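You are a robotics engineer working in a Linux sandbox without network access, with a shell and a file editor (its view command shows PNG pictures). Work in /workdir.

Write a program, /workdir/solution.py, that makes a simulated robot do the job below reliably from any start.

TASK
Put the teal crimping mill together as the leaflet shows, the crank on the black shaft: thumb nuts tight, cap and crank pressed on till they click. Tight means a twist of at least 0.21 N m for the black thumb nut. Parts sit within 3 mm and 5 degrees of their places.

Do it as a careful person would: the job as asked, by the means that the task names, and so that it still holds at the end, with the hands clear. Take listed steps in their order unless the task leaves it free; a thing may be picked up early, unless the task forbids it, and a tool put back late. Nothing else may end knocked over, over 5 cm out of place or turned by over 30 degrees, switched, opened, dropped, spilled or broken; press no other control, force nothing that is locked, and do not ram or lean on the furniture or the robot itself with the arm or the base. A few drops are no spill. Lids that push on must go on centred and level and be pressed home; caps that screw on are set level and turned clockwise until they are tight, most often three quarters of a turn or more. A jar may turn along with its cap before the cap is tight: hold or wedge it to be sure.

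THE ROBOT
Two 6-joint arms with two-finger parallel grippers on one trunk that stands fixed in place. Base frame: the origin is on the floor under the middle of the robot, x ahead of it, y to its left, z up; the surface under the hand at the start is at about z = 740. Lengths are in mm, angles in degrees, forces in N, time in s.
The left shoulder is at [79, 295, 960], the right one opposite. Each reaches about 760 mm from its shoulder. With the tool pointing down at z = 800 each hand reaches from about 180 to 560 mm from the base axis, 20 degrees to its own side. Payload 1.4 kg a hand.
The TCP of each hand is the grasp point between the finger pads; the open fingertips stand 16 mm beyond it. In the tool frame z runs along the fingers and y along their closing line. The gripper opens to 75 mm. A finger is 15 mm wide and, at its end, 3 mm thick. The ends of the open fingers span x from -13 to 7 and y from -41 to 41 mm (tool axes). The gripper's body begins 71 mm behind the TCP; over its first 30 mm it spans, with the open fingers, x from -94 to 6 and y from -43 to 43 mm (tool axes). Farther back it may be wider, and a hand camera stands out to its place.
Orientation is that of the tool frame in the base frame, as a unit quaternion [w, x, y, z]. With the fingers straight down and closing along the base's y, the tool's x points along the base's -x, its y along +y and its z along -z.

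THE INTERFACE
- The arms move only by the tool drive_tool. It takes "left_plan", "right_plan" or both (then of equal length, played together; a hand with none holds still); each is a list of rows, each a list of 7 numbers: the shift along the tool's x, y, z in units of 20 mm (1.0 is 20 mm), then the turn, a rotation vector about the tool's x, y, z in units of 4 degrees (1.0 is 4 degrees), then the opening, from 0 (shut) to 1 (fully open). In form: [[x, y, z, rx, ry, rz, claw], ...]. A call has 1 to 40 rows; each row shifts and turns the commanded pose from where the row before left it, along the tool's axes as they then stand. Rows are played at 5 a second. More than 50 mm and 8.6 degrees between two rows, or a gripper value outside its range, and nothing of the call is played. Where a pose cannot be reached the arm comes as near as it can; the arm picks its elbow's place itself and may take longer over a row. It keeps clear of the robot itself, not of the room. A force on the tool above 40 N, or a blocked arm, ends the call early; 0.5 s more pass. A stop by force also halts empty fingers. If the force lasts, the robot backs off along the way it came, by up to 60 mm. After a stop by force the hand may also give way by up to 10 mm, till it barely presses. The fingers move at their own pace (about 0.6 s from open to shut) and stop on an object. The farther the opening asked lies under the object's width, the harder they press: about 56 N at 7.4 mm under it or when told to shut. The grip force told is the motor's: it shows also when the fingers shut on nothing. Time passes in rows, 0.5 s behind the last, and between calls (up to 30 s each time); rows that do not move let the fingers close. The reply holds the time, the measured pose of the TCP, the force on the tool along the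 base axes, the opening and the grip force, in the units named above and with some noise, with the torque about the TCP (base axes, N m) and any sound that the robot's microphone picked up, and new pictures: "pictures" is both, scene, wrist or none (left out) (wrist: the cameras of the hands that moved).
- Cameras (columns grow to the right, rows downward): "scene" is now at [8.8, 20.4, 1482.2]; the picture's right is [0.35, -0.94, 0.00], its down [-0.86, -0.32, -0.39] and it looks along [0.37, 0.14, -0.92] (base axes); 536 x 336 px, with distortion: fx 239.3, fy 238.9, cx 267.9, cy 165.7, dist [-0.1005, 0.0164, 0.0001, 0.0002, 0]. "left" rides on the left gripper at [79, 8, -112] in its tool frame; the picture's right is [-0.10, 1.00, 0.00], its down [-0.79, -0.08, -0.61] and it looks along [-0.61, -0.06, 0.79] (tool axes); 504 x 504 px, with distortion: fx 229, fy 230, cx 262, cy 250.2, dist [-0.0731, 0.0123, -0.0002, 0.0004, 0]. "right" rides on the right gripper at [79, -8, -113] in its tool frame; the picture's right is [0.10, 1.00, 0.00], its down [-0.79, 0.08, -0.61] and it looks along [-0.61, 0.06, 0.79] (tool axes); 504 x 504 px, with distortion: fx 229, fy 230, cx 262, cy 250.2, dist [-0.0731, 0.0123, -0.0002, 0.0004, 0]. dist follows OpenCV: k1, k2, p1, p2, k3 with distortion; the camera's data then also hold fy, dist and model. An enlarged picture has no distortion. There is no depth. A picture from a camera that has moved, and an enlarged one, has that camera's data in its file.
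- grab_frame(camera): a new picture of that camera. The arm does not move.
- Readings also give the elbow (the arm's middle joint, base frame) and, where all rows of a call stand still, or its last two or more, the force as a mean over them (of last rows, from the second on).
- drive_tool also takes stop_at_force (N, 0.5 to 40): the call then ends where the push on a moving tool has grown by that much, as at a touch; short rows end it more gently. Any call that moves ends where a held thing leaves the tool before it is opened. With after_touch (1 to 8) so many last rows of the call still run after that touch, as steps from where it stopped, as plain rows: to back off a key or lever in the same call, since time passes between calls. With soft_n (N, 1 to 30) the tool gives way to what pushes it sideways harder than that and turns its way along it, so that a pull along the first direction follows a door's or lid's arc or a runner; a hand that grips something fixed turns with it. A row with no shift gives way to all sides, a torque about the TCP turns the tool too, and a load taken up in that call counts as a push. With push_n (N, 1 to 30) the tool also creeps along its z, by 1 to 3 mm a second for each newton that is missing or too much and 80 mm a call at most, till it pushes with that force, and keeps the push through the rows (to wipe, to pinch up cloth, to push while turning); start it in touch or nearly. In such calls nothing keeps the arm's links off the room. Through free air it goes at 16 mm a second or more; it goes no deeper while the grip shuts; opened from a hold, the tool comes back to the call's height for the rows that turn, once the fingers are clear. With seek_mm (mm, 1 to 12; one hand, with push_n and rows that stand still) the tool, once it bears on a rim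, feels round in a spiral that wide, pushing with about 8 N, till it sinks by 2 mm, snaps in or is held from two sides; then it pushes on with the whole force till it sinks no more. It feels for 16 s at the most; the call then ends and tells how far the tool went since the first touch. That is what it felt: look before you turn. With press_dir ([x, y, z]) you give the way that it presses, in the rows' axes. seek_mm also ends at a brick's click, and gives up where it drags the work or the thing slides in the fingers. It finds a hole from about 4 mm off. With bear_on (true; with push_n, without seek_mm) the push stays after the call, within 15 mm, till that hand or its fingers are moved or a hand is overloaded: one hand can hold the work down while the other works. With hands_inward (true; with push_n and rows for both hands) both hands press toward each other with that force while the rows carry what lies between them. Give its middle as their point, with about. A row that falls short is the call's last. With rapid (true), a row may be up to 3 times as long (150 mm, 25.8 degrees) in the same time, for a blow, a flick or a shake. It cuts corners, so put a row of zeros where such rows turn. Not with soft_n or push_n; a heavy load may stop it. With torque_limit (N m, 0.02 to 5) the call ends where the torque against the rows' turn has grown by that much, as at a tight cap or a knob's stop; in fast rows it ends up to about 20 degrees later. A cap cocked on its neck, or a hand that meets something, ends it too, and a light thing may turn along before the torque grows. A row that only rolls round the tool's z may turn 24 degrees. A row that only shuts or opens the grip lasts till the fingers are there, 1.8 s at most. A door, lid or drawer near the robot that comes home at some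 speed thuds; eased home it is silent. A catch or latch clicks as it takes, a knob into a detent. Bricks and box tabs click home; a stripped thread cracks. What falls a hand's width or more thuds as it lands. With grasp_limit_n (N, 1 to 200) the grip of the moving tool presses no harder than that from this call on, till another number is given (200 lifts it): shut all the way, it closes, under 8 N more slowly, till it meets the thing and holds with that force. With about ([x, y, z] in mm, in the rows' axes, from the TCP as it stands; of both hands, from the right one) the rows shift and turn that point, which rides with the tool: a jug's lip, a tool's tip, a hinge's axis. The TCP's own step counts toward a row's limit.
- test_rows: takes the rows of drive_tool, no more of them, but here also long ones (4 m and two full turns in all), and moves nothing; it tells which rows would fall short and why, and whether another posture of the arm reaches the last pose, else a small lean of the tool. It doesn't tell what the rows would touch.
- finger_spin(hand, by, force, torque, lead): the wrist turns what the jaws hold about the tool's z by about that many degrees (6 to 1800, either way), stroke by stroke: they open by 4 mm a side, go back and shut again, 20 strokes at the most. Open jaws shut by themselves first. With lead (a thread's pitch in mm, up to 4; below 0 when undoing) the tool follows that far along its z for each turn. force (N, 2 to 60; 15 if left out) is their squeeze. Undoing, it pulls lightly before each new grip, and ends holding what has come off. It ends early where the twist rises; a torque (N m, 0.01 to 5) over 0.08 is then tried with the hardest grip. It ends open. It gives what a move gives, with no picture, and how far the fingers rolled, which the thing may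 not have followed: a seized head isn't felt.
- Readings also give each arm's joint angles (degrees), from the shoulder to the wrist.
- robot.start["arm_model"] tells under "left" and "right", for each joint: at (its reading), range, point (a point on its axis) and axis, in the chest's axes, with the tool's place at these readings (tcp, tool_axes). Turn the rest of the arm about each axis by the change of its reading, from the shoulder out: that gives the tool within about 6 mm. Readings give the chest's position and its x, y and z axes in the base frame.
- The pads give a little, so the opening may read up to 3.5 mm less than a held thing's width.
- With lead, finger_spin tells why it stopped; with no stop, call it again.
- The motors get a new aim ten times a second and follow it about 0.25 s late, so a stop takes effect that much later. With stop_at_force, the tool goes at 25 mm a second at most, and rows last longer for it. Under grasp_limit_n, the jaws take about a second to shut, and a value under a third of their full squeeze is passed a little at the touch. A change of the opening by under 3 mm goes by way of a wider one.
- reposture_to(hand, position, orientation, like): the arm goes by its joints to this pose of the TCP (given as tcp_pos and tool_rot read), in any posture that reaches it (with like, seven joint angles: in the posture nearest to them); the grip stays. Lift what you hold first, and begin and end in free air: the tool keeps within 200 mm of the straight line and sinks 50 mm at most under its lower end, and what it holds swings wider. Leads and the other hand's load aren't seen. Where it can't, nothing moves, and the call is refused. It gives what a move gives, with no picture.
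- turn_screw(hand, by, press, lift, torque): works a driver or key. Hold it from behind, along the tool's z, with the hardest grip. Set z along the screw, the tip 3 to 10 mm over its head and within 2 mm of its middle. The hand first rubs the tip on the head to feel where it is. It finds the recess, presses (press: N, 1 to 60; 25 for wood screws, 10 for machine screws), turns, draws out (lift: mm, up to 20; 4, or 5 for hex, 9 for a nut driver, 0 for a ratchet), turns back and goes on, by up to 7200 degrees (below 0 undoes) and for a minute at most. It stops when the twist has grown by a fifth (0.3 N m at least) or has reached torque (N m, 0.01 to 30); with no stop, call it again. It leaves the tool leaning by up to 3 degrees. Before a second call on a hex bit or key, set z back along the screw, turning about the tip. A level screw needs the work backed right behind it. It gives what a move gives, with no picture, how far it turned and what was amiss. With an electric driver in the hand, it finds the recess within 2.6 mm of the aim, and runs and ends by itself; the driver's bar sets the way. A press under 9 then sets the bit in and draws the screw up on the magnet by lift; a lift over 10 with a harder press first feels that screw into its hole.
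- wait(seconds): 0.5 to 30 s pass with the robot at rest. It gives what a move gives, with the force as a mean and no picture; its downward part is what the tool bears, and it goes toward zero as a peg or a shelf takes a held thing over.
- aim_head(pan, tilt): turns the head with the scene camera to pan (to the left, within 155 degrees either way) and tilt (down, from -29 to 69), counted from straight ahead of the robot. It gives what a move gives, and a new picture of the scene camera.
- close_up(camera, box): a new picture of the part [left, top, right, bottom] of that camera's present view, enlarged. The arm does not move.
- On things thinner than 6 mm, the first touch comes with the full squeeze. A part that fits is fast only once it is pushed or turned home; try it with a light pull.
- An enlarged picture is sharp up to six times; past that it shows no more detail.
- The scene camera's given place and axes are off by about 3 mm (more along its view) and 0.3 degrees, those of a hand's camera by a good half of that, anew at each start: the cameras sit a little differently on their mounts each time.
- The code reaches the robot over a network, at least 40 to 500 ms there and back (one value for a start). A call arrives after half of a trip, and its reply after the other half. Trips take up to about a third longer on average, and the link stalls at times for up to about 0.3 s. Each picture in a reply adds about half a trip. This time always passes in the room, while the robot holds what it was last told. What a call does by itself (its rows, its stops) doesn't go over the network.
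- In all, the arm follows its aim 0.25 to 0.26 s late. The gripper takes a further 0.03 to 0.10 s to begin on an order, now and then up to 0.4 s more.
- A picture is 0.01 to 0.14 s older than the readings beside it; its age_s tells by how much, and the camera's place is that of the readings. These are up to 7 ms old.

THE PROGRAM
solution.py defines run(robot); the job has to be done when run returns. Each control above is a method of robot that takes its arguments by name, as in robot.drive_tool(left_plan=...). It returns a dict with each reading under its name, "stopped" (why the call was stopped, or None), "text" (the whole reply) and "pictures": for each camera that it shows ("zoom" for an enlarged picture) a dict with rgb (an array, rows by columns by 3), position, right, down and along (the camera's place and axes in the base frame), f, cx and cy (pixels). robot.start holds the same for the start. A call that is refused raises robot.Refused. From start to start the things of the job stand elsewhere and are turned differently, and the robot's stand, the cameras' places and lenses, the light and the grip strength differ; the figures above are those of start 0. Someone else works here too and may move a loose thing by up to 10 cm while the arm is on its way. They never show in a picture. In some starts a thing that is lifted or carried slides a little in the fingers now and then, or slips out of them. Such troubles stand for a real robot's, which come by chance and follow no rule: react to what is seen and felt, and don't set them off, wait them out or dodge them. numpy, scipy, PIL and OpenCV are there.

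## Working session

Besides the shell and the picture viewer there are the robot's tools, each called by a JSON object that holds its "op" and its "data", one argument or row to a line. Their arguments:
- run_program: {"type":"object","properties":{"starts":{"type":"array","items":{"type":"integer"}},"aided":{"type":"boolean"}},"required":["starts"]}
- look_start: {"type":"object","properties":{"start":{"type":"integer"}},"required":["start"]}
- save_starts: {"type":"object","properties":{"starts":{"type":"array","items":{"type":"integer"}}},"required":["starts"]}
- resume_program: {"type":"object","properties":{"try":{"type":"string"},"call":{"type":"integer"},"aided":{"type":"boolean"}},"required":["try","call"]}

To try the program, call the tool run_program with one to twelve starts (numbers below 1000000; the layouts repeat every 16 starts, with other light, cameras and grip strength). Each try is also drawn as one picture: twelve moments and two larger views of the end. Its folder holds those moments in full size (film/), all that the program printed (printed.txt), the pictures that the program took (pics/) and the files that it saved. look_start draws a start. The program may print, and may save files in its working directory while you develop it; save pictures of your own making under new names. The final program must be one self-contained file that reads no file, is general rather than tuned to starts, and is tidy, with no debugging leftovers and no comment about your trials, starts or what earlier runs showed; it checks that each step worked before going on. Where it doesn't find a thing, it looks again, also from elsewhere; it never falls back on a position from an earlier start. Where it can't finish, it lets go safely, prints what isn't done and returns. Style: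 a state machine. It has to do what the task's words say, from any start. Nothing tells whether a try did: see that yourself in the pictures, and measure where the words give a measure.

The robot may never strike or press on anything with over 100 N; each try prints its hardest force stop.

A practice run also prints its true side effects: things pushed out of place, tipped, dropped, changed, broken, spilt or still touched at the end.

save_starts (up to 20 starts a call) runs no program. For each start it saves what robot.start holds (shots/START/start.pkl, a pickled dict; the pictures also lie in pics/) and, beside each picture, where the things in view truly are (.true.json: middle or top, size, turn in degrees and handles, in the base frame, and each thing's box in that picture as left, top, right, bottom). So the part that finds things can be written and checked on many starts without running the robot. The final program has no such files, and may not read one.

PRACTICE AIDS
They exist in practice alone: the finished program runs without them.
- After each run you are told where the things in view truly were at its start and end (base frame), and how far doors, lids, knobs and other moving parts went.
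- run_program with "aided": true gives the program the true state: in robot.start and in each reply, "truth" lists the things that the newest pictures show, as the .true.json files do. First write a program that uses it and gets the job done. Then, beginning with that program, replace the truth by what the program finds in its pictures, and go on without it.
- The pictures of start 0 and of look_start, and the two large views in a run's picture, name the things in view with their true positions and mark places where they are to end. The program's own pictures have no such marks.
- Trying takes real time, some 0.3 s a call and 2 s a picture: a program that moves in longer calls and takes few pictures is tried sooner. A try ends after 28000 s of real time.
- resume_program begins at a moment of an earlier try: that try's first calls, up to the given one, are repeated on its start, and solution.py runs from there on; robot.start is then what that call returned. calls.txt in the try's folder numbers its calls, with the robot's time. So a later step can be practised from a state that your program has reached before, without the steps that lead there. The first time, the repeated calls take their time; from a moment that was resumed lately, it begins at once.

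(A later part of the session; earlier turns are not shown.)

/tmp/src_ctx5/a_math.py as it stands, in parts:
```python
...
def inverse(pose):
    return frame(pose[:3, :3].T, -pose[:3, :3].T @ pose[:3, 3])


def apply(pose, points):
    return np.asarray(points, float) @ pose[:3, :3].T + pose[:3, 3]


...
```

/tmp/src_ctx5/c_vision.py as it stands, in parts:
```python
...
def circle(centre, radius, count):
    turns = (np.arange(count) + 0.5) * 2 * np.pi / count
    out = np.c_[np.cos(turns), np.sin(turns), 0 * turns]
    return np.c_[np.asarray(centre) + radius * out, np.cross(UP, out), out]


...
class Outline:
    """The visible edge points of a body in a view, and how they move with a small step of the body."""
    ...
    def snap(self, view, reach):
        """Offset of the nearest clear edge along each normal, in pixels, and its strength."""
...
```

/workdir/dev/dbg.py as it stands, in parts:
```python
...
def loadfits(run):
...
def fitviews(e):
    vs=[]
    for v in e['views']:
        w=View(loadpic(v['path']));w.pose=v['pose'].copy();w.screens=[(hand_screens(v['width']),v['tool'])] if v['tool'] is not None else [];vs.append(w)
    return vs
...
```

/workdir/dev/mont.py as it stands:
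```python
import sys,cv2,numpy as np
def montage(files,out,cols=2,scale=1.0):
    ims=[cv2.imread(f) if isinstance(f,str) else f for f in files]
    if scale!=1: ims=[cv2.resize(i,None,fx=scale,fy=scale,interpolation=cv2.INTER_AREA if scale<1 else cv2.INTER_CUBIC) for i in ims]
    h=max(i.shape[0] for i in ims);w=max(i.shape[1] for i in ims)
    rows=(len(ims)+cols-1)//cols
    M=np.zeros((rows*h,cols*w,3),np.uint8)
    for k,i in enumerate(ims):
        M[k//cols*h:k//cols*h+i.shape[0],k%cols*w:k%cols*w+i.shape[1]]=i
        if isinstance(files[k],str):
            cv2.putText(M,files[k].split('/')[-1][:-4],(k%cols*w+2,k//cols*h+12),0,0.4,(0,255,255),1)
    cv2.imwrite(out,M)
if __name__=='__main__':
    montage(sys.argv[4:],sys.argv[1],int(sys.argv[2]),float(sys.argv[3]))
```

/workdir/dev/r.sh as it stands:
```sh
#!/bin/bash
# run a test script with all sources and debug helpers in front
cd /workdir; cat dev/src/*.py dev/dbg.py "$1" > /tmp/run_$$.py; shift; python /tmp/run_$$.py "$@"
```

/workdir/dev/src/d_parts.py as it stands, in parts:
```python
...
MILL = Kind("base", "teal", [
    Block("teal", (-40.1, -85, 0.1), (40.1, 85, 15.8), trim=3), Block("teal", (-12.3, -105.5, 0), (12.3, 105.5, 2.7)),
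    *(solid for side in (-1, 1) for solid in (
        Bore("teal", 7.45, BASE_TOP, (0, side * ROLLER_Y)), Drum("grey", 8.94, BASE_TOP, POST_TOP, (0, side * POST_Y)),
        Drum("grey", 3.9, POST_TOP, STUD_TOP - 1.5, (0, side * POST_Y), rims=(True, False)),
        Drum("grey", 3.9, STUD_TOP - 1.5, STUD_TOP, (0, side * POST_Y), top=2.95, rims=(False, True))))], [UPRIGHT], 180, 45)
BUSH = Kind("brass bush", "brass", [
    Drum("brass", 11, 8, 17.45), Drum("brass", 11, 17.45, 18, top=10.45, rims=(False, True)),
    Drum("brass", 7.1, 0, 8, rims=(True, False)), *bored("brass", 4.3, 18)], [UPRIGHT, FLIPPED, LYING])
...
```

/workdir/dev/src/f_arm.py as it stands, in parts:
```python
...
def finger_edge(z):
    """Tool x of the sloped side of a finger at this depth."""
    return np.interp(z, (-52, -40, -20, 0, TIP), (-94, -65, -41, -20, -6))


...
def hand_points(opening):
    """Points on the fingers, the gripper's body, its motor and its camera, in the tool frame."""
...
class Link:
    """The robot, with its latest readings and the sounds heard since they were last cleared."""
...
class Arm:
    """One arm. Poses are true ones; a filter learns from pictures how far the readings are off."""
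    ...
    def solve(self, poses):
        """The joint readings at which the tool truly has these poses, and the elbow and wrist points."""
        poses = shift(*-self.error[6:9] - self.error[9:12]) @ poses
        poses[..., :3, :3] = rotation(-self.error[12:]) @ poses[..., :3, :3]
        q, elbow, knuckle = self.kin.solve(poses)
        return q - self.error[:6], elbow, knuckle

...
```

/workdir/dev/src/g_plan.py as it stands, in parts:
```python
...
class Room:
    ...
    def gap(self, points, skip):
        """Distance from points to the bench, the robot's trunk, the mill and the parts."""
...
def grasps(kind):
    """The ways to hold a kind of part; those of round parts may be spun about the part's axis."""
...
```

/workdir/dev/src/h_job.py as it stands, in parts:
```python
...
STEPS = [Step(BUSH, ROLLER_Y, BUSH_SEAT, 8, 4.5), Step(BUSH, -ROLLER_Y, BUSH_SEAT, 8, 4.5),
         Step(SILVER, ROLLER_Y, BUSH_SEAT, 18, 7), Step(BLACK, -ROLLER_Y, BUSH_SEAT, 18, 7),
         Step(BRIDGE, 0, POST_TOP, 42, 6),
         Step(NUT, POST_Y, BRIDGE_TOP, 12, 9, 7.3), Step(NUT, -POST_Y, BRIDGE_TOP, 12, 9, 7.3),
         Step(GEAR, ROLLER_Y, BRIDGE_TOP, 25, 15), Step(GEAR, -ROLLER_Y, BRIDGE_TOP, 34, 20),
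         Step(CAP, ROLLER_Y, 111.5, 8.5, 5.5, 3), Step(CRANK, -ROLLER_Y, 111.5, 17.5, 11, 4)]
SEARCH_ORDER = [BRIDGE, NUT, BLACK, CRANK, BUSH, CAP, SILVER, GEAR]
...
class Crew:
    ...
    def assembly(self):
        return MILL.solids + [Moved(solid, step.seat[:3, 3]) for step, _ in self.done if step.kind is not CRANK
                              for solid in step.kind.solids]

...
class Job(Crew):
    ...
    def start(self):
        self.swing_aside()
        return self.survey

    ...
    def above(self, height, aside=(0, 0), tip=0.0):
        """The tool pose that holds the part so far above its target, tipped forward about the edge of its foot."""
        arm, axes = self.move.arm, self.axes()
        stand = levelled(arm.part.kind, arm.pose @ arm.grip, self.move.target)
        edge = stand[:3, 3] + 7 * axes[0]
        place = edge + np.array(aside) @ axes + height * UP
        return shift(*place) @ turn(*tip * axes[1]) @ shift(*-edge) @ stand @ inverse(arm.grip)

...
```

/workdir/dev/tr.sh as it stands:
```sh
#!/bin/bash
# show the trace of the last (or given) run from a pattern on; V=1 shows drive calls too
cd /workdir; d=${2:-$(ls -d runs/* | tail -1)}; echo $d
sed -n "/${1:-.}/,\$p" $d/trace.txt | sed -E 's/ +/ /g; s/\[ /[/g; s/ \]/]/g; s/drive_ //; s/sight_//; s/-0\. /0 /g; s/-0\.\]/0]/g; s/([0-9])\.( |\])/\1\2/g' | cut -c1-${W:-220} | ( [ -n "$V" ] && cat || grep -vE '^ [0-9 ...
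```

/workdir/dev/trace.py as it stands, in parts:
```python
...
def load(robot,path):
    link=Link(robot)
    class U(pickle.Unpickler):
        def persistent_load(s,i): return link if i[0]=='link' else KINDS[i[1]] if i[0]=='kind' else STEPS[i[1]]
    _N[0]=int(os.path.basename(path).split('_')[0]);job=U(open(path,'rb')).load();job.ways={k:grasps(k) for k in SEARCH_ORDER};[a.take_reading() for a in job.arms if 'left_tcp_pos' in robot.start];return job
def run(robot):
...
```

```bash
cd /workdir; cat > dev/ov.sh <<'E'
#!/bin/bash
# overview of a run: plans, troubles, call numbers and times
cd /workdir; for d in "$@"; do echo "== $d"; awk '/^plan/{printf "\n%s %s %s %s:",$2,$3,$4,$5} /^ +[0-9.]+ (left|right) (final|stage)/{printf " %s %s %s l%s |",$1,$2,$3,$5} /^(approach|insert|release|screw|tighten|press|swing|put_down|recover|survey|revisit) /{gsub(/[][]/,"",$2);printf " %s%s",substr($1,1,3),$2} /^  !!/{printf " <%s>",substr($0,6,60)} /height/{printf " h%s",$2} /^[A-Za-z.]*Error/{printf " %s",$0}' runs/$d/trace.txt; echo; done
E
chmod +x dev/ov.sh; dev/ov.sh 029_start18 029_start20 029_start22 029_start17; grep twist runs/029_start17/trace.txt | awk '{printf "%s ",$3} END{print $4}'; grep -i -E 'crack|click' runs/029_*/trace.txt | cut -c1-200 | head
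```

```text
== 029_start18
 sur1
[8] t=5 brass bush: 0.9 left final l0 | app13 ins26 rel37 h-0.3
[42] t=74 brass bush: 2.4 right final l44 | app49 <the brass bush is not where it was> rec51 sur51
[60] t=114 brass bush: 2.7 left final l32 | app60 ins75 rel86 h-0.3
[91] t=172 silver shafted: 8.5 left stage l115 | app91 <the left hand was stopped: stopped in row 1 (left hand): the> rec108 sur108
[117] t=209 silver shafted: 9.2 left stage l115 | app117 put128
[135] t=261 silver shafted: 1.6 left final l60 | app135 ins150 <the left hand's camera does not make out the mill> rec153 put155
[162] t=313 silver shafted: 1.7 left final l68 | app162 <the left hand's camera does not make out the mill> rec173 put175
[182] t=353 silver shafted: 1.7 left final l60 | app182 ins194 rel206 h-0.2
[211] t=393 black shafted: 0.1 left final l22 | app211 ins229 rel241 h-1.5
[246] t=440 bridge bar: 2.7 right final l32 | app246 ins259 rel273 h0.1
[278] t=498 gear (left): 0.1 left final l22 | app278 <the gear is not seen in the fingers> rec295 put297
[303] t=550 gear (left): 0.3 left final l32 | app303
[305] t=554 gear (left): 0.3 left final l32 | app305 ins316 rel328 h0.2
[333] t=590 gear (right): 0.2 right final l12 | app333 ins347 rel359 h0.8
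[364] t=642 shaft cap: 0.6 left final l22 | app364 ins382 <the shaft cap is not seen in the fingers> rec385 put387
[394] t=697 shaft cap: 0.8 left final l32 | app394 ins406 <the shaft cap is not seen in the fingers> rec416 put418
[425] t=744 shaft cap: 0.9 left final l12 | app425 ins439 rel447 h-1.5 pre463 h0.3 h0.6 pre486 h0.1 h0.1 pre509 h0.5 h0.6 pre530 h-0.1 h0.1 pre552 h0.4 h0.5 pre575 h0.5 h0.6 pre600 h0.9 h0.8 pre624 h0.7 h0.7 pre646 h0.9 h0.7 pre671 h0.7 h0.6 pre693 h0.1
== 029_start20
 sur1
[8] t=6 brass bush: 0.9 right final l0 | app13 ins27 rel38 h-0.2
[43] t=83 brass bush: 1.3 right final l22 | app43 <the brass bush is not seen in the fingers> rec51 <the right hand was stopped: stopped in row 1 (right hand): t> rec52 sur53
[61] t=110 brass bush: 2.7 right final l22 | app61
[63] t=134 brass bush: <no hand can take the brass bush from where it lies> rec63 sur63
[71] t=145 brass bush: <no hand can take the brass bush from where it lies> rec71 sur71
[78] t=168 brass bush: <no hand can take the brass bush from where it lies> rec78 sur78
[85] t=196 brass bush: 2.7 left final l44 | app90
[92] t=232 brass bush: <no hand can take the brass bush from where it lies> rec92 sur92
[101] t=247 brass bush: <no hand can take the brass bush from where it lies> rec101 sur101
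[108] t=269 brass bush: <no hand can take the brass bush from where it lies>
== 029_start22
 sur1
[8] t=5 brass bush: 0.8 left final l0 | app13 ins28 rel39 h-0.6
[44] t=82 brass bush: 6.2 left stage l25 | app44 put53
[59] t=114 brass bush: 1.3 right final l22 | app65 ins80 <the brass bush does not go into its place> rec210 put212
[219] t=369 brass bush: 2.0 right final l22 | app219 ins230 <the brass bush does not go into its place> rec360 put362
[370] t=609 brass bush: 2.4 right final l44 | app370 <the right hand's camera does not make out the mill> rec384 put386
[394] t=658 brass bush: 2.7 left final l32 | app394 <the right hand was stopped: out of reach> rec395 sur395
[402] t=667 brass bush: 2.7 right final l22 | app402 <the right hand was stopped: out of reach> rec403 sur403
[410] t=687 brass bush: 3.1 right final l44 | app410 <the right hand was stopped: out of reach> rec411 sur411
[418] t=708 brass bush: 3.4 left final l32 | app418 <the left hand was stopped: stopped in row 1 (left hand): the>
== 029_start17
 sur1
[8] t=6 bridge bar: 3.5 right final l32 | app13 ins28 rel40 h0.2
[45] t=78 thumb nut: 0.1 left final l0 | app51 ins63 rel70 scr73 h7.1 tig135 h1.1 scr166 h-0.3 tig175 h0.3 scr206 h-0.4 tig215 h0.3 scr246 h0.3 tig256 h1.3 scr287 h-0.4 tig297 <the left hand was stopped: stopped in row 3 (left hand): the> rec320 rev321 h1.0 h1.1 scr328 h0.2 tig339 h1.2 scr370 h0.4 tig380 h1.7 scr411 h-0.0 tig421 h0.9 scr452 h0.0 tig461 h1.5 scr492 h0.3 tig501 h0.7 scr532 h-0.1 tig543 h0.9 scr574 h-0.5 tig585 h1.2 scr616 h0.5 tig626 h0.4 scr657 h0.4 tig667 h1.2 scr698 h0.5
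0.05 0.08 0.1 0.12 0.16 0.16 0.18 0.24 0.25 0.35 0.32 0.33 0.36 0.35 0.48 0.49 0.53 0.54 0.56 0.64 0.56 0.42 0.41 0.14 0.57 0.58 0.67 0.79 0.66 0.66 0.66 0.58 0.54 0.45 0.3 0.21 0.34 0.38 0.36 0.51 0.64 0.72 0.74 0.78 0.84 0.85 0.22 0.51 0.76 0.78 0.9 0.94 0.94 0.89 0.82 0.82 0.73 0.74 0.61 0.62 0.55 0.56 0.26 0.23 0.23 0.26 0.4 0.38 0.49 0.25 0.47 0.7 0.77 0.81 0.83 0.85 0.83 0.79 0.73 0.7 0.67 0.62 0.7 0.52 0.49 0.37 0.24 0.22 0.4 0.5 0.64 0.66 0.33 0.44 0.67 0.75 0.81 0.82 0.77 0.67 0.69 0.56 0.17 0.06 0.16 0.19 0.35 0.39 0.45 0.44 0.48 0.19 0.46 0.73 0.85 0.88 0.99 0.91 0.83 0.8 0.76 0.68 0.74 0.63 0.46 0.24 0.28 0.3 0.36 0.47 0.45 0.5 0.64 0.67 0.21 0.47 0.6 0.69 0.79 0.91 0.81 0.82 0.8 0.81 0.71 0.64 0.54 0.56 0.49 0.45 0.39 0.3 0.31 0.38 0.41 0.6 0.84 0.19 0.37 0.54 0.63 0.75 0.88 0.87 0.98 0.85 0.81 0.77 0.7 0.73 0.58 0.56 0.53 0.53 0.42 0.46 0.36 0.31 0.47 0.63 0.24 0.42 0.64 0.76 1.01 0.87 0.85 0.76 0.77 0.7 0.68 0.63 0.56 0.55 0.46 0.39 0.36 0.29 0.31 0.36 0.48 0.68 0.82 0.19 0.46 0.68 0.71 0.64 0.56 0.51 0.38 0.24 0.32 0.38 0.55 0.48 0.55 0.66 0.72 0.74 0.89 0.82 -0.01 0.05 0.09 0.15 0.3 0.57 0.82 0.94 0.93 0.96 0.83 0.93 0.74 0.71 0.64 0.6 0.54 0.59 0.39 0.46 0.27 0.29 0.4 0.55 0.67 0.77 0.82 0.2 0.42 0.67 0.81 0.74 0.71 0.64 0.62 0.56 0.54 0.51 0.29 0.09 0.19 0.27 0.43 0.63 0.76 0.87 0.94 0.91 0.86 0.88 0.31 0.51 0.78 0.89 0.82 0.79 0.88 0.72 0.68 0.69 0.65 0.39 0.27 0.27 0.29 0.35 0.5 0.44 0.46 0.56 0.69 0.62 0.6 0.29 0.49 0.66 0.78 0.68 0.69 0.72 0.77 0.66 0.6 0.57 0.49 0.43 0.4 0.28 0.3 0.26 0.47 0.6 0.75 0.83 0.93 0.92 0.04
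```

```bash
cd /workdir; W=130 dev/tr.sh 'plan .59\]' runs/029_start22 | head -62;  grep -E 'miss|push' runs/029_start22/trace.txt | sed -E 's/ +/ /g; s/\[ /[/' | awk '{printf "%s %s %s %s; ",$1,$2,$3,$4}' | cut -c1-1500
```

```text
runs/029_start22
plan [59] t=114 brass bush (right)
 062_1 fit_fingers sup 0.87 n84 d [2.2 -0.1 -1.6 0 0 0]
 063_1 mill sup 0.82 n437 d [-21 -29.1 -10.2 -5.6 4.4 4.8]
 065_1 mill sup 0.79 n454 d [-0.2 3.1 -0.4 0.2 0.6 0.1]
 1.3 right final lean 22 w 22 from [266 192 740] to [386.7 -75.8 748] 110
approach [65] t=129 brass bush (right)
 067_1 part sup 0.70 n102 d [9 1.8 12.3 1.5 0.2 -1]
 likeness [0.67]
 071_1 part sup 0.74 n105 d [-1.1 0 1 0.3 0.2 1.1]
 likeness [0.7]
 = off target [-120.6 267.1 -7.8 0.5 0.1 0]
 truth [262.0, 185.0, 749.0] tilt 0 yaw -24.0 z [740.0, 758.0] believed [266.1 191.2 749.2]
grasp [73] t=141 brass bush (right)
 074 r n1 {'grasp_limit_n': 200} F [0.8 1 0.5] w 20.2
 076_1 grip sup 0.75 n75 d [-0.2 1 0.1 0 0 0]
 076_2 grip sup 0.75 n75 d [-0.2 1 0.1 0.1 0 0]
 = off target [-122.5 265.9 19.4 0 0.6 0] grip [0.3 0.2 -0.2 0 0.1 0]
 truth [262.0, 183.0, 775.0] tilt 1 yaw -23.0 z [766.0, 784.0] believed [264.2 190.1 776.4]
carry [76] t=144 brass bush (right)
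 = off target [1.3 0.1 24 0.2 -0.4 0] grip [0.3 0.2 -0.2 0 0.1 0]
line_up [77] t=149 brass bush (right)
 079_1 mill sup 0.77 n368 d [-2.2 2.7 -3.9 -0.2 0.8 0.3]
 079_2 grip sup 0.78 n150 d [0 0 0.1 0 0 0]
 079_3 grip sup 0.79 n150 d [0 -0.1 0.1 0 0.1 0]
 = off target [0 0 17.7 0.2 -0.1 0] grip [0.3 0.2 -0.3 0 0.1 0]
 truth [379.0, -78.0, 777.0] tilt 0 yaw -3.0 z [768.0, 786.0] believed [386.7 -75.9 774.7]
insert [80] t=152 brass bush (right)
 083_1 mill sup 0.82 n312 d [-2.2 2.6 -0.8 -0.1 0.1 0.3]
 083_2 grip sup 0.80 n150 d [0 0.1 -0.2 -0.1 0 0]
 083_3 grip sup 0.79 n154 d [0 0 -0.1 -0.2 0 0]
 sink [-1.6 5 4.8 0.9 0.2 0]
 091_1 mill sup 0.70 n316 d [-1 0.5 -1.7 -0.2 0.3 0.2]
 091_2 grip sup 0.73 n128 d [0 -0.1 0.1 0 0.1 0]
 091_3 grip sup 0.74 n128 d [-0.1 0.1 0 0.1 0.4 0]
 miss [-1.9 5.1 7.1 1.3 0 0]
 push [0.7 1.5 5.9 0.5 -0.2 0]
 096_1 mill sup 0.77 n298 d [-1.2 1.6 -0.5 0 0.1 0.2]
 096_2 grip sup 0.80 n150 d [0 0 0 0 0 0]
 096_3 grip sup 0.80 n154 d [0 0 0 -0.1 0 0]
 sink [1 6.3 5.1 1.4 0.2 0]
 104_1 mill sup 0.67 n300 d [-1 0.4 -1.7 -0.3 0.1 0.1]
 104_2 grip sup 0.78 n128 d [0.1 -0.1 0.1 0 0 0]
 104_3 grip sup 0.78 n128 d [-0.1 0.1 0 0.3 0.2 0]
 miss [0.7 6.4 7.2 2 0.2 0]
 push [2.4 3.5 6.5 1 -0.3 0]
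 109_1 mill sup 0.81 n322 d [-0.8 1.6 0 0.3 0.2 0.1]
 109_2 grip sup 0.79 n150 d [-0.1 0.1 -0.2 0 0 0]
 109_3 grip sup 0.78 n154 d [0 0.1 -0.1 -0.1 0 0]
 sink [0 6.9 4.6 1.5 0.3 0]
 117_1 mill sup 0.68 n308 d [-0.1 -0.3 -1.7 -0.2 0.1 0]
 117_2 grip sup 0.80 n128 d [0.1 -0.1 0.1 0 0 0]
 117_3 grip sup 0.81 n128 d [0 0 0 0.2 0.2 0]
 miss [-0.8 8.1 7.2 1.9 0.2 0]
 push [1.3 4.7 6.6 1.4 0 0]
 122_1 mill sup 0.83 n317 d [-1.3 1.9 -0.1 0.1 0.2 0.2]
 122_2 grip sup 0.80 n150 d [-0.1 0 0 -0.1 0 0]
 122_3 grip sup 0.79 n154 d [-0.1 -0.1 0 -0.2 0 -0.1]
 sink [-0.1 6.7 5.3 0.6 0.1 0]
 130_1 mill sup 0.69 n306 d [-0.6 0.6 -1 -0.1 0.2 0.1]
 130_2 grip sup 0.80 n128 d [0 0 0.1 0 0 0]
 130_3 grip sup 0.82 n128 d [-0.1 0.2 0 0.3 0.2 0]
miss [-0.2 -0.3 -0.9; miss [-1.9 5.1 7.1; push [0.7 1.5 5.9; miss [0.7 6.4 7.2; push [2.4 3.5 6.5; miss [-0.8 8.1 7.2; push [1.3 4.7 6.6; miss [-0.6 7.3 7.2; push [1.6 3.6 6.4; miss [-0. 7.6 7.3; push [2. 4.1 6.4; miss [-2.7 7.9 7.2; push [-0.4 4.7 6.6; miss [-2.1 6.7 7.1; push [-0.1 3. 6.6; miss [0.1 7.9 7.3; push [2.3 4.9 6.5; miss [-3.6 8.8 7.1; push [-1. 5.8 6.4; miss [0. 5.4 7.; push [2.2 1.9 6.3; miss [-0.8 4.7 7.1; push [1.5 1. 6.6; miss [-0.1 7.2 7.4; push [1.8 3.6 6.6; miss [3.2 12.1 9.; push [4.6 9. 8.; miss [-1.5 9.3 7.2; push [0.6 5.7 6.3; miss [-2.3 6.7 7.6; push [-0.8 4.3 6.9; miss [-2.2 7.9 7.2; push [0.2 4.5 6.5; miss [-4.2 8.8 7.1; push [-1.9 5.8 6.; miss [-2.1 7.8 7.2; push [-0.2 4.8 6.3; miss [-4.1 10.8 7.2; push [-1.7 7.6 6.5; miss [-1.4 7.7 7.2; push [0.4 4.9 6.3; 
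```

```bash
cd /workdir; V=1 W=130 dev/tr.sh '^insert .80' runs/029_start22 | head -22; cd runs/029_start22/ov; python /workdir/dev/mont.py /tmp/m.png 4 0.8 083_1_sight_mill.jpg 083_2_sight_grip.jpg 091_1_sight_mill.jpg 091_2_sight_grip.jpg; cd ../../029_start20/ov; ls | sed -n '/^04/,$p' | head -30 | tr '\n' ' '
```

```text
runs/029_start22
insert [80] t=152 brass bush (right)
 081 r n7 F [0.2 0.4 -0.1] w 20.2
 083_1 mill sup 0.82 n312 d [-2.2 2.6 -0.8 -0.1 0.1 0.3]
 083_2 grip sup 0.80 n150 d [0 0.1 -0.2 -0.1 0 0]
 083_3 grip sup 0.79 n154 d [0 0 -0.1 -0.2 0 0]
 084 r n2 F [1.1 -1.1 2] w 20.2
 085 r n4 F [1.2 -1.2 3.2] w 20.2
 086 r n3 F [-0.4 -2.6 7.1] w 20.1
 087 r n9 F [-1.4 -5.3 6.1] w 20.1
 088 r n15 F [-1.1 -0.8 3.3] w 20.1
 089 r n8 F [-1.4 -0.3 3.2] w 20.1
 sink [-1.6 5 4.8 0.9 0.2 0]
 091_1 mill sup 0.70 n316 d [-1 0.5 -1.7 -0.2 0.3 0.2]
 091_2 grip sup 0.73 n128 d [0 -0.1 0.1 0 0.1 0]
 091_3 grip sup 0.74 n128 d [-0.1 0.1 0 0.1 0.4 0]
 miss [-1.9 5.1 7.1 1.3 0 0]
 092 r n4 F [0.2 1 7.7] w 20.1
 push [0.7 1.5 5.9 0.5 -0.2 0]
 093 r n3 F [-0.4 -0.5 0] w 20.1
 094 r n7 F [-0.4 -0.1 -0.6] w 20.1
 096_1 mill sup 0.77 n298 d [-1.2 1.6 -0.5 0 0.1 0.2]
043_1_sight_mill.jpg 043_2_sight_mounted.jpg 045_1_sight_part.jpg 051_1_sight_grip.jpg 051_2_sight_grip.jpg 063_1_best_fit.jpg 063_2_best_fit.jpg 063_3_best_fit.jpg 063_4_best_fit.jpg 063_5_best_fit.jpg 063_6_sight_part.jpg 063_7_sight_part.jpg 063_8_sight_part.jpg 063_9_sight_part.jpg 087_1_fit_fingers.jpg 088_1_sight_mill.jpg 090_1_sight_mill.jpg 092_1_best_fit.jpg 092_2_best_fit.jpg 092_3_best_fit.jpg 092_4_best_fit.jpg 092_5_best_fit.jpg 092_6_sight_part.jpg 092_7_sight_part.jpg 092_8_sight_part.jpg 092_9_sight_part.jpg 
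```

View /tmp/m.png

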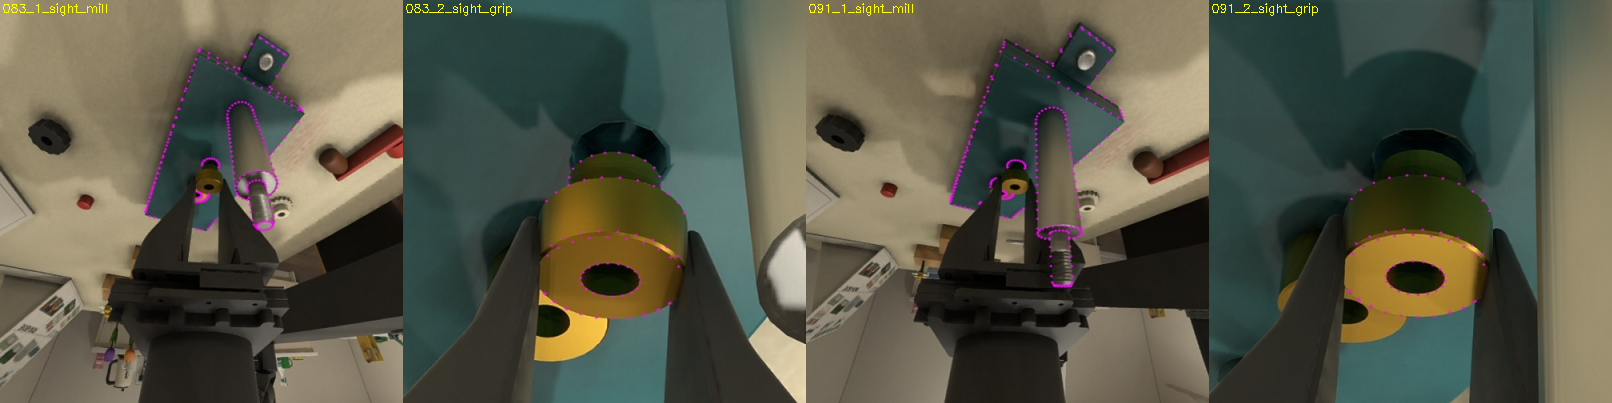

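```bash
cd /workdir; cat >> dev/dbg.py <<'E'
def say(*a): pass
class FakeRobot:
    def __init__(s,n): s.start=pickle.load(open(f'/workdir/shots/{n%16}/start.pkl','rb'))
KINDS=[MILL,*SEARCH_ORDER]
def loadjob(run,st):
    link=Link(FakeRobot(int(run.split('start')[1])))
    class U(pickle.Unpickler):
        def persistent_load(s,i): return link if i[0]=='link' else KINDS[i[1]] if i[0]=='kind' else STEPS[i[1]]
        def find_class(s,m,n): return globals()[n] if m=='dbgmod' else super().find_class(m,n)
    job=U(open(f'/workdir/runs/{run}/st/{st}.pkl','rb')).load();job.ways={k:grasps(k) for k in SEARCH_ORDER}
    Arm.angles=property(lambda s:s.kin.solve(s.read)[0]);return job
E
sed -i '1,2d;/^def say/d' dev/t_plan.py; cat > /tmp/a.py <<'E'
job=loadjob('029_start22','80_insert');arm=job.move.arm
for h,tip in((13,12),(10.5,12),(7,12),(7,0),(0,0)):
    T=job.above(h,(-2,0),tip);P=apply(inverse(T),apply(job.room.mill.pose,[(0,64,107),(0,-64,107),(0,64,87)]))
    print(h,tip,P.round(0).tolist(),[round(float(finger_edge(p[2]))) for p in P],job.room.gap(apply(T,hand_points(22)),[arm.part]).min())
E
dev/r.sh /tmp/a.py; cd runs/029_start18; grep -B3 '!!' trace.txt | grep -E 'sup|likeness' | sed -E 's/ +/ /g' | cut -c1-90; cd ov; python /workdir/dev/mont.py /tmp/m.png 4 0.75 051_1* 153_1* 173_1* 295_2* 385_2* 416_2* ../../029_start20/ov/051_1* ../../029_start20/ov/063_6*
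```

```text
13 12 [[-82.0, -26.0, -46.0], [37.0, 17.0, -67.0], [-78.0, -26.0, -26.0]] [-78, -94, -48] 4.099512295348486
10.5 12 [[-82.0, -26.0, -48.0], [36.0, 17.0, -69.0], [-79.0, -26.0, -28.0]] [-84, -94, -51] 2.968766562550531
7 12 [[-83.0, -26.0, -51.0], [36.0, 17.0, -73.0], [-79.0, -26.0, -32.0]] [-93, -94, -55] 2.9482423486617777
7 0 [[-97.0, -26.0, -32.0], [14.0, 17.0, -78.0], [-90.0, -26.0, -14.0]] [-56, -94, -34] 8.352678132014443
0 0 [[-100.0, -26.0, -39.0], [12.0, 17.0, -84.0], [-93.0, -26.0, -20.0]] [-63, -94, -41] 1.352678132014443
 051_1 sight_part sup 0.37 n101 d [1. 6.7 3.8 0.4 0.1 0. ]
 likeness [0.28]
 153_1 sight_mill sup 0.40 n540 d [ 0.1 0.7 0.2 -0. -0. 0.1]
 153_2 sight_mill sup 0.40 n540 d [ 0.1 0.8 0.2 0. -0. 0.1]
 173_1 sight_mill sup 0.37 n526 d [ 1.3 2.9 1.9 -0. -0.2 -0.4]
 173_2 sight_mill sup 0.37 n525 d [ 1.2 3. 1.9 0. -0.2 -0.5]
 295_1 sight_mill sup 0.56 n277 d [ 0.3 0.4 -0. -0.2 -0.1 0.2]
 295_2 sight_grip sup 0.32 n136 d [ 0.2 0.8 5. 0. -0. -0. ]
 295_3 sight_grip sup 0.40 n140 d [ 0.2 3.9 7.2 2.5 0.1 -0.4]
 385_1 sight_mill sup 0.76 n667 d [-0.5 -0.6 -0.2 0. -0.1 -0.1]
 385_2 sight_grip sup 0.33 n96 d [-0. -0.4 -0.1 -0. 0. 0. ]
 385_3 sight_grip sup 0.32 n96 d [-0.1 1.2 -0.3 6.9 1.2 0. ]
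 416_1 sight_mill sup 0.77 n719 d [-0.3 -0.5 0. 0.1 0.1 -0. ]
 416_2 sight_grip sup 0.23 n108 d [ 0.5 1.9 -1.7 0. -0. -0. ]
 416_3 sight_grip sup 0.33 n110 d [-1.4 5.2 -1.8 9.3 3.5 -0.2]
```

View /tmp/m.png

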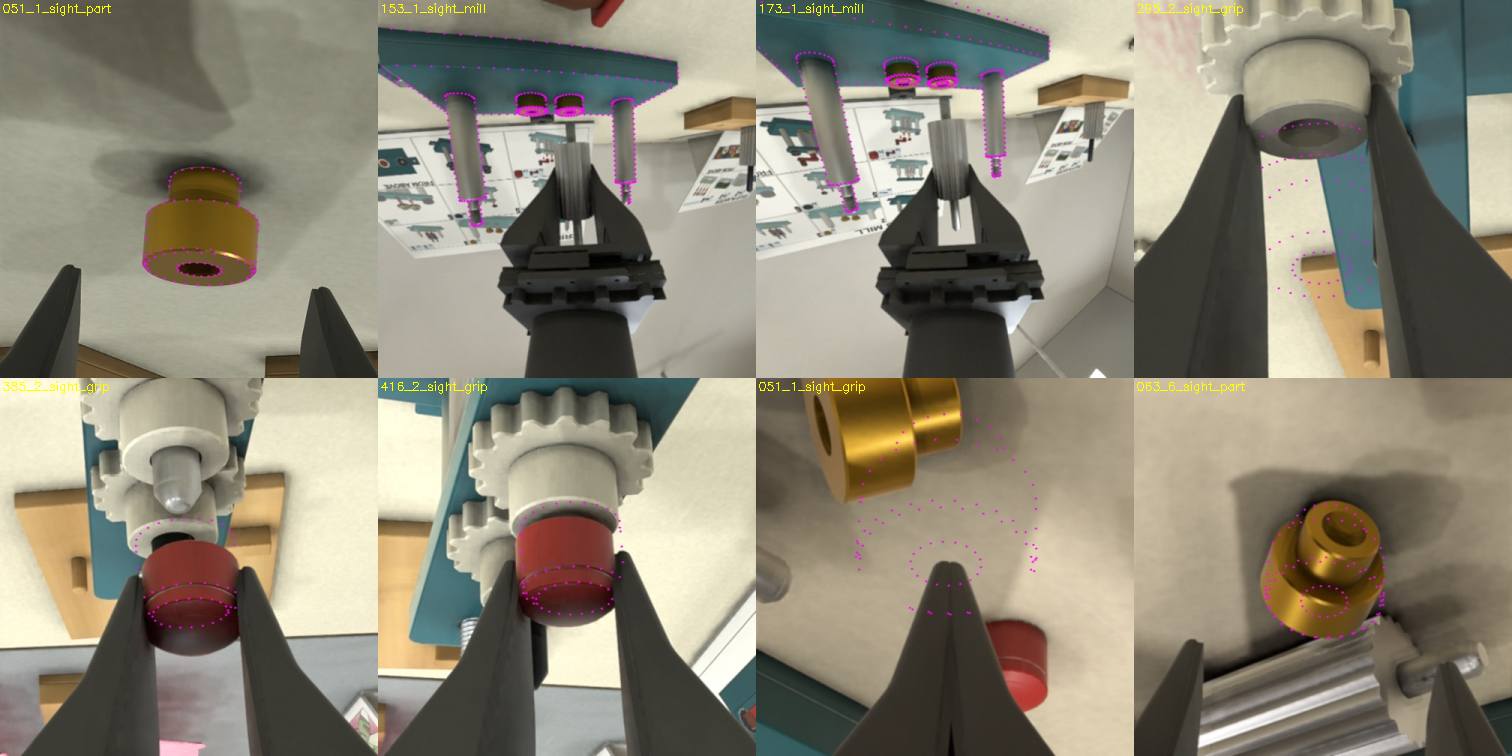

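```bash
cd /workdir; cat > /tmp/a.py <<'E'
F={e['id']:e for e in loadfits('runs/029_start18')}
job=loadjob('029_start18','150_insert')
ims=[]
for id,solids in(('051_1',BUSH.solids),('153_1',job.assembly()),('173_1',job.assembly())):
    e=F[id]
    for v in fitviews(e):
        o=Outline(v,solids,e['fit'],[]);off,st=o.snap(v,1.5)
        noise=np.hypot(np.hypot(1.5/4,.05*o.scale),.7*o.slack)
        print(id,o.count,'scale',np.median(o.scale).round(1),'strong',(st>.15).mean().round(2),'near',(abs(off)<2*noise).mean().round(2),'both',((st>.15)&(abs(off)<2*noise)).mean().round(2),'bright',v.rgb.mean().round())
        im=np.clip(v.rgb[:,:,::-1],0,255).astype(np.uint8).copy()
        for u,a,b in zip(o.pixels,st>.15,abs(off)<2*noise): cv2.circle(im,tuple(np.int32(u*16)),22,(0,255,0) if a and b else (0,0,255) if a else (255,0,0),-1,cv2.LINE_AA,4)
        ims.append(im)
cv2.imwrite('/tmp/m.png',np.hstack(ims[:3]))
E
dev/r.sh /tmp/a.py; for r in 028_start0 028_start1 029_start17 029_start18 029_start20 029_start22; do echo -n "$r: "; for w in sight_mill sight_grip sight_part sight_mounted; do grep " $w sup" runs/$r/trace.txt | awk '{print $4}' | sort -n | awk -v w=$w '{a[NR]=$1} END{printf "%s n%d %s %s %s | ",w,NR,a[1],a[int(NR/4)+1],a[int(NR/2)+1]}'; done; echo; done
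```

```text
051_1 101 scale 6.7 strong 0.43 near 0.65 both 0.37 bright 124.0
153_1 407 scale 1.6 strong 0.68 near 0.73 both 0.49 bright 131.0
153_1 133 scale 7.8 strong 0.39 near 0.51 both 0.11 bright 136.0
173_1 397 scale 1.6 strong 0.7 near 0.52 both 0.41 bright 139.0
173_1 129 scale 7.1 strong 0.37 near 0.72 both 0.27 bright 150.0
028_start0: sight_mill n43 0.49 0.75 0.79 | sight_grip n82 0.66 0.77 0.85 | sight_part n13 0.61 0.82 0.92 | sight_mounted n0    | 
028_start1: sight_mill n30 0.66 0.77 0.79 | sight_grip n60 0.73 0.78 0.80 | sight_part n3 0.60 0.60 0.65 | sight_mounted n0    | 
029_start17: sight_mill n56 0.57 0.66 0.69 | sight_grip n16 0.66 0.67 0.93 | sight_part n3 0.81 0.81 0.83 | sight_mounted n31 0.69 0.92 0.93 | 
029_start18: sight_mill n83 0.37 0.71 0.74 | sight_grip n94 0.23 0.45 0.80 | sight_part n32 0.37 0.64 0.78 | sight_mounted n29 0.45 0.56 0.60 | 
029_start20: sight_mill n8 0.66 0.71 0.72 | sight_grip n10 0.07 0.63 0.65 | sight_part n11 0.20 0.24 0.32 | sight_mounted n1 0.61 0.61 0.61 | 
029_start22: sight_mill n53 0.34 0.68 0.74 | sight_grip n104 0.04 0.77 0.79 | sight_part n8 0.60 0.65 0.69 | sight_mounted n1 0.73 0.73 0.73 | 
```

View /tmp/m.png

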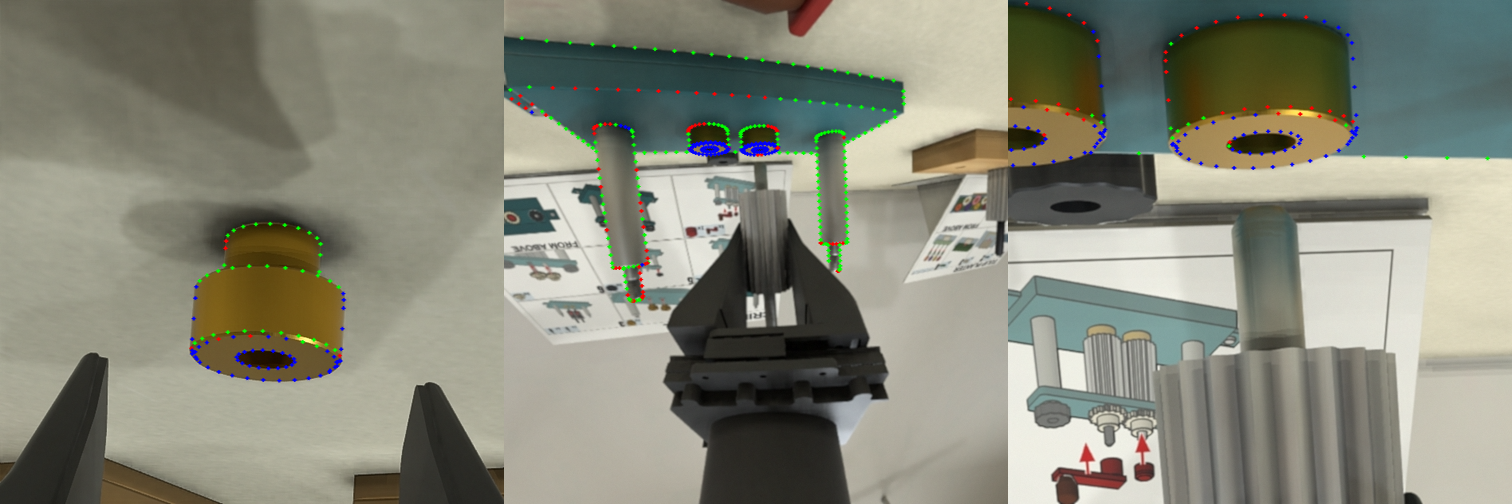

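```bash
cd /workdir; sed -n '/^plan .278/,/^plan .303/p;/^plan .364/,/^recover .416/p' runs/029_start18/trace.txt | sed -E 's/ +/ /g; s/\[ /[/g' | grep -E 'sight_grip|truth|^[a-z]' | cut -c1-110 | sed 's/believed.*//;s/sight_//' | grep -v '^plan' | head -70;  grep '   press' runs/029_start18/trace.txt | head -24 | sed -E 's/ +/ /g; s/\[ /[/g'
```

```text
approach [278] t=498 gear (left)
 truth [402.0, 157.0, 748.0] tilt 0 yaw 87.0 z [740.0, 756.0] 
grasp [284] t=516 gear (left)
 287_1 grip sup 0.33 n105 d [6.4 0.2 4.4 0. -0. -0. ]
 287_2 grip sup 0.41 n94 d [11.7 0.1 3. 0.4 -12.6 0.1]
 truth [401.0, 156.0, 777.0] tilt 0 yaw 87.0 z [769.0, 785.0] 
carry [287] t=519 gear (left)
line_up [290] t=527 gear (left)
 292_2 grip sup 0.35 n136 d [-0.5 -5. 2.9 0. 0. -0. ]
 292_3 grip sup 0.41 n140 d [-0.4 -11. 0.2 7.4 -0.5 0.3]
 295_2 grip sup 0.32 n136 d [0.2 0.8 5. 0. -0. -0. ]
 295_3 grip sup 0.40 n140 d [0.2 3.9 7.2 2.5 0.1 -0.4]
recover [295] t=530 gear (left)
 truth [470.0, 32.0, 892.0] tilt 15 yaw -16.0 z [879.0, 905.0] 
put_down [297] t=534 gear (left)
 truth [318.0, 185.0, 748.0] tilt 0 yaw 135.0 z [740.0, 756.0] 
approach [364] t=642 shaft cap (left)
 truth [312.0, -79.0, 746.0] tilt 0 yaw -140.0 z [740.0, 753.0] 
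grasp [375] t=666 shaft cap (left)
 378_1 grip sup 0.36 n44 d [0.7 0.4 0.8 0. -0. 0. ]
 378_2 grip sup 0.35 n48 d [2.9 2.6 -3.2 8. -10.2 0.4]
 truth [312.0, -80.0, 774.0] tilt 0 yaw -140.0 z [768.0, 781.0] 
carry [378] t=669 shaft cap (left)
line_up [379] t=674 shaft cap (left)
 381_2 grip sup 0.38 n96 d [0.1 -0.6 -0.4 0. -0. -0. ]
 381_3 grip sup 0.32 n96 d [-0.5 1.1 -0.3 5.7 2.2 0.6]
 truth [478.0, 5.0, 880.0] tilt 13 yaw -76.0 z [871.0, 888.0] 
insert [382] t=676 shaft cap (left)
 385_2 grip sup 0.33 n96 d [-0. -0.4 -0.1 -0. 0. 0. ]
 385_3 grip sup 0.32 n96 d [-0.1 1.2 -0.3 6.9 1.2 0. ]
recover [385] t=678 shaft cap (left)
 truth [478.0, 4.0, 890.0] tilt 13 yaw -76.0 z [882.0, 898.0] 
put_down [387] t=681 shaft cap (left)
 truth [306.0, -26.0, 746.0] tilt 0 yaw -146.0 z [740.0, 753.0] 
approach [394] t=697 shaft cap (left)
 truth [306.0, -26.0, 746.0] tilt 0 yaw -146.0 z [740.0, 753.0] 
grasp [399] t=704 shaft cap (left)
 402_1 grip sup 0.35 n48 d [1.7 2. 0.7 0. -0. 0. ]
 402_2 grip sup 0.40 n48 d [1.8 2. 0.7 0.4 -0.5 -0.1]
 truth [305.0, -25.0, 776.0] tilt 0 yaw -146.0 z [770.0, 783.0] 
carry [402] t=707 shaft cap (left)
line_up [403] t=712 shaft cap (left)
 405_2 grip sup 0.50 n96 d [-0.2 0.3 0.1 0. 0. -0. ]
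 405_3 grip sup 0.53 n94 d [0.2 -0.9 -1. 2.5 1.3 0.1]
 truth [480.0, 4.0, 876.0] tilt 0 yaw -86.0 z [869.0, 882.0] 
insert [406] t=714 shaft cap (left)
 409_2 grip sup 0.45 n96 d [0.3 -0.6 -0.3 0. 0. -0. ]
 409_3 grip sup 0.40 n94 d [0.7 -1.4 -1.1 2.1 0.5 -0. ]
 416_2 grip sup 0.23 n108 d [0.5 1.9 -1.7 0. -0. -0. ]
 416_3 grip sup 0.33 n110 d [-1.4 5.2 -1.8 9.3 3.5 -0.2]
recover [416] t=725 shaft cap (left)
 press 3 [-0.4 0.4 -3.2 0. 0.1 -0.1] [5.2 -3.5 4.6]
 press 6 [-0.1 0.9 -5.4 0.2 0. -0.2] [1.8 -1.1 7.6]
 press 9 [-0.8 1.4 -6.7 0.2 0. -0.4] [-2.2 0.5 10.8]
 press 12 [-1.3 2.2 -7.4 0.5 0.1 -0.6] [-1.5 -0.7 12.5]
 press 15 [-1.4 1.9 -8.3 0.4 -0.1 -0.6] [-0.7 -0.3 16.7]
 press 18 [-1.4 2. -9. 0.8 -0.3 -0.8] [1.1 -1.4 19.6]
 press 21 [-2.9 2.8 -11.1 1.4 -0.3 -0.9] [1.2 -0.5 22.1]
 press 24 [-4.1 2.4 -12.3 2. -0.3 -1.1] [-1.4 1.3 24.4]
 press 3 [-1.8 1.9 -0.3 0.6 0.2 0.2] [0.7 -1. 3.4]
 press 6 [-2.6 2. -1.5 0.9 0.6 0.3] [0.6 -1.8 7. ]
 press 9 [-4. 2.9 -2.7 1.6 0.9 0.4] [-1. 0.7 9.3]
 press 12 [-4.8 2.9 -3.2 1.9 0.9 0.4] [2.1 -1. 13.1]
 press 15 [-5.7 3.4 -4.6 2.4 1.2 0.6] [0.2 -1.2 14.6]
 press 18 [-6.3 3.3 -5.3 3.1 1.2 0.6] [-1.1 -0.1 18.1]
 press 21 [-7.8 4.2 -7.8 3.9 1.5 0.6] [1.2 -0.5 19.8]
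 press 24 [-8.2 3.9 -8.6 4.4 1.5 0.7] [1.2 -0.8 24.4]
 press 3 [-2. 1.8 -0.9 0.5 0.5 -0.2] [-3.9 2.6 3. ]
 press 6 [-2.8 1.7 -1.3 0.5 0.8 -0. ] [0.6 -1.3 6.3]
 press 9 [-4. 1.9 -2.4 0.5 1.3 0.1] [-1. -0.2 8.8]
 press 12 [-5.9 2. -3.6 0.7 1.8 0.1] [-2. 1.6 11.5]
 press 15 [-6.8 1.4 -4.2 0.8 1.9 0.3] [1. -1.3 16.8]
 press 18 [-7.9 1.1 -5.2 1. 2.2 0.4] [0.7 -0.2 19.5]
 press 21 [-8.5 2.5 -7.1 1.3 2.6 0.8] [0.2 1.3 19.7]
 press 24 [-9.7 1.8 -8.7 1.6 2.9 0.8] [-0.2 -0.7 23.3]
```

```bash
cd /workdir; grep -h -i -E 'sound|heard|thud|micro|click|snap' runs/*/trace.txt runs/*/printed.txt | cut -c1-200 | sort | uniq -c | head -5; V=1 W=150 dev/tr.sh '^insert .439' runs/029_start18 | head -24;  cd runs/029_start18/ov; python /workdir/dev/mont.py /tmp/m.png 4 0.75 287_1* 378_1* 402_1* 409_2* 446_2* $(ls | grep -E '^46[0-9].*mounted' | head -1) $(ls | grep -E '^48[0-9].*mounted' | head -1) 315_2*; head -3 ../calls.txt; sed -n 450,452p ../calls.txt | cut -c1-200
```

```text
      1   449 drive_ l n3  F [ 1.8 -1.1  7.6] w 14.9 heard: snap stops so far: 1
runs/029_start18
insert [439] t=769 shaft cap (left)
 440 l n4 F [-5.6 1.7 -1.2] w 14.9 stops so far: 1
 442_1 mill sup 0.81 n715 d [-0.3 0.3 -0.3 -0.1 0.2 0]
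 442_2 grip sup 0.38 n96 d [0.1 0.1 -0.3 0 0 0]
 442_3 grip sup 0.35 n96 d [-0.1 -0.4 0.4 -1.1 0.5 -0.1]
 443 l n2 F [0 -0.1 0.2] w 14.9 stops so far: 1
 444 l n5 F [0.3 0.2 0.4] w 14.9 stops so far: 1
 445 l n6 F [2.1 -0.6 -0.1] w 14.9 stops so far: 1
 sink [-0.5 -0.2 3.5 -0.2 0.2 0]
 447_1 mill sup 0.80 n688 d [-0.5 -1.1 0.6 -0.1 0.1 -0.1]
 447_2 grip sup 0.38 n98 d [-0.1 -0.1 0.4 0 0 0]
 447_3 grip sup 0.40 n98 d [-0.3 -0.6 1.2 -1.4 0 0.6]
 miss [-0.3 0.7 3.2 0 0.1 0]
 = off target [-0.3 0.7 3.2 0 0.1 0] grip [1 -0.1 0 0.4 0.2 0.1]
 truth [478.0, 6.0, 861.0] tilt 1 yaw 54.0 z [855.0, 868.0] believed [475.8 4.1 861.2]
release [447] t=776 shaft cap (left)
 448 l n3 F [5.2 -3.5 4.6] w 14.9 stops so far: 1
 press 3 [-0.4 0.4 -3.2 0 0.1 -0.1] [5.2 -3.5 4.6]
 449 l n3 F [1.8 -1.1 7.6] w 14.9 heard: snap stops so far: 1
 press 6 [-0.1 0.9 -5.4 0.2 0 -0.2] [1.8 -1.1 7.6]
 450 l n3 F [-2.2 0.5 10.8] w 14.9 stops so far: 1
 press 9 [-0.8 1.4 -6.7 0.2 0 -0.4] [-2.2 0.5 10.8]
 451 l n3 F [-1.5 -0.7 12.5] w 14.9 stops so far: 1
1 4.2 s drive_tool
2 5.4 s aim_head
3 5.5 s close_up
450 781.4 s drive_tool
451 782.6 s drive_tool
452 783.8 s drive_tool[ WARN:0@0.033] global loadsave.cpp:275 findDecoder imread_('446_2*'): can't open/read file: check file path/integrity
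Traceback (most recent call last):
  File "/workdir/dev/mont.py", line 14, in <module>
    montage(sys.argv[4:],sys.argv[1],int(sys.argv[2]),float(sys.argv[3]))
    ~~~~~~~^^^^^^^^^^^^^^^^^^^^^^^^^^^^^^^^^^^^^^^^^^^^^^^^^^^^^^^^^^^^^^
  File "/workdir/dev/mont.py", line 4, in montage
    if scale!=1: ims=[cv2.resize(i,None,fx=scale,fy=scale,interpolation=cv2.INTER_AREA if scale<1 else cv2.INTER_CUBIC) for i in ims]
                      ~~~~~~~~~~^^^^^^^^^^^^^^^^^^^^^^^^^^^^^^^^^^^^^^^^^^^^^^^^^^^^^^^^^^^^^^^^^^^^^^^^^^^^^^^^^^^^^^^
cv2.error: OpenCV(4.12.0) /io/opencv/modules/imgproc/src/resize.cpp:4208: error: (-215:Assertion failed) !ssize.empty() in function 'resize'
```

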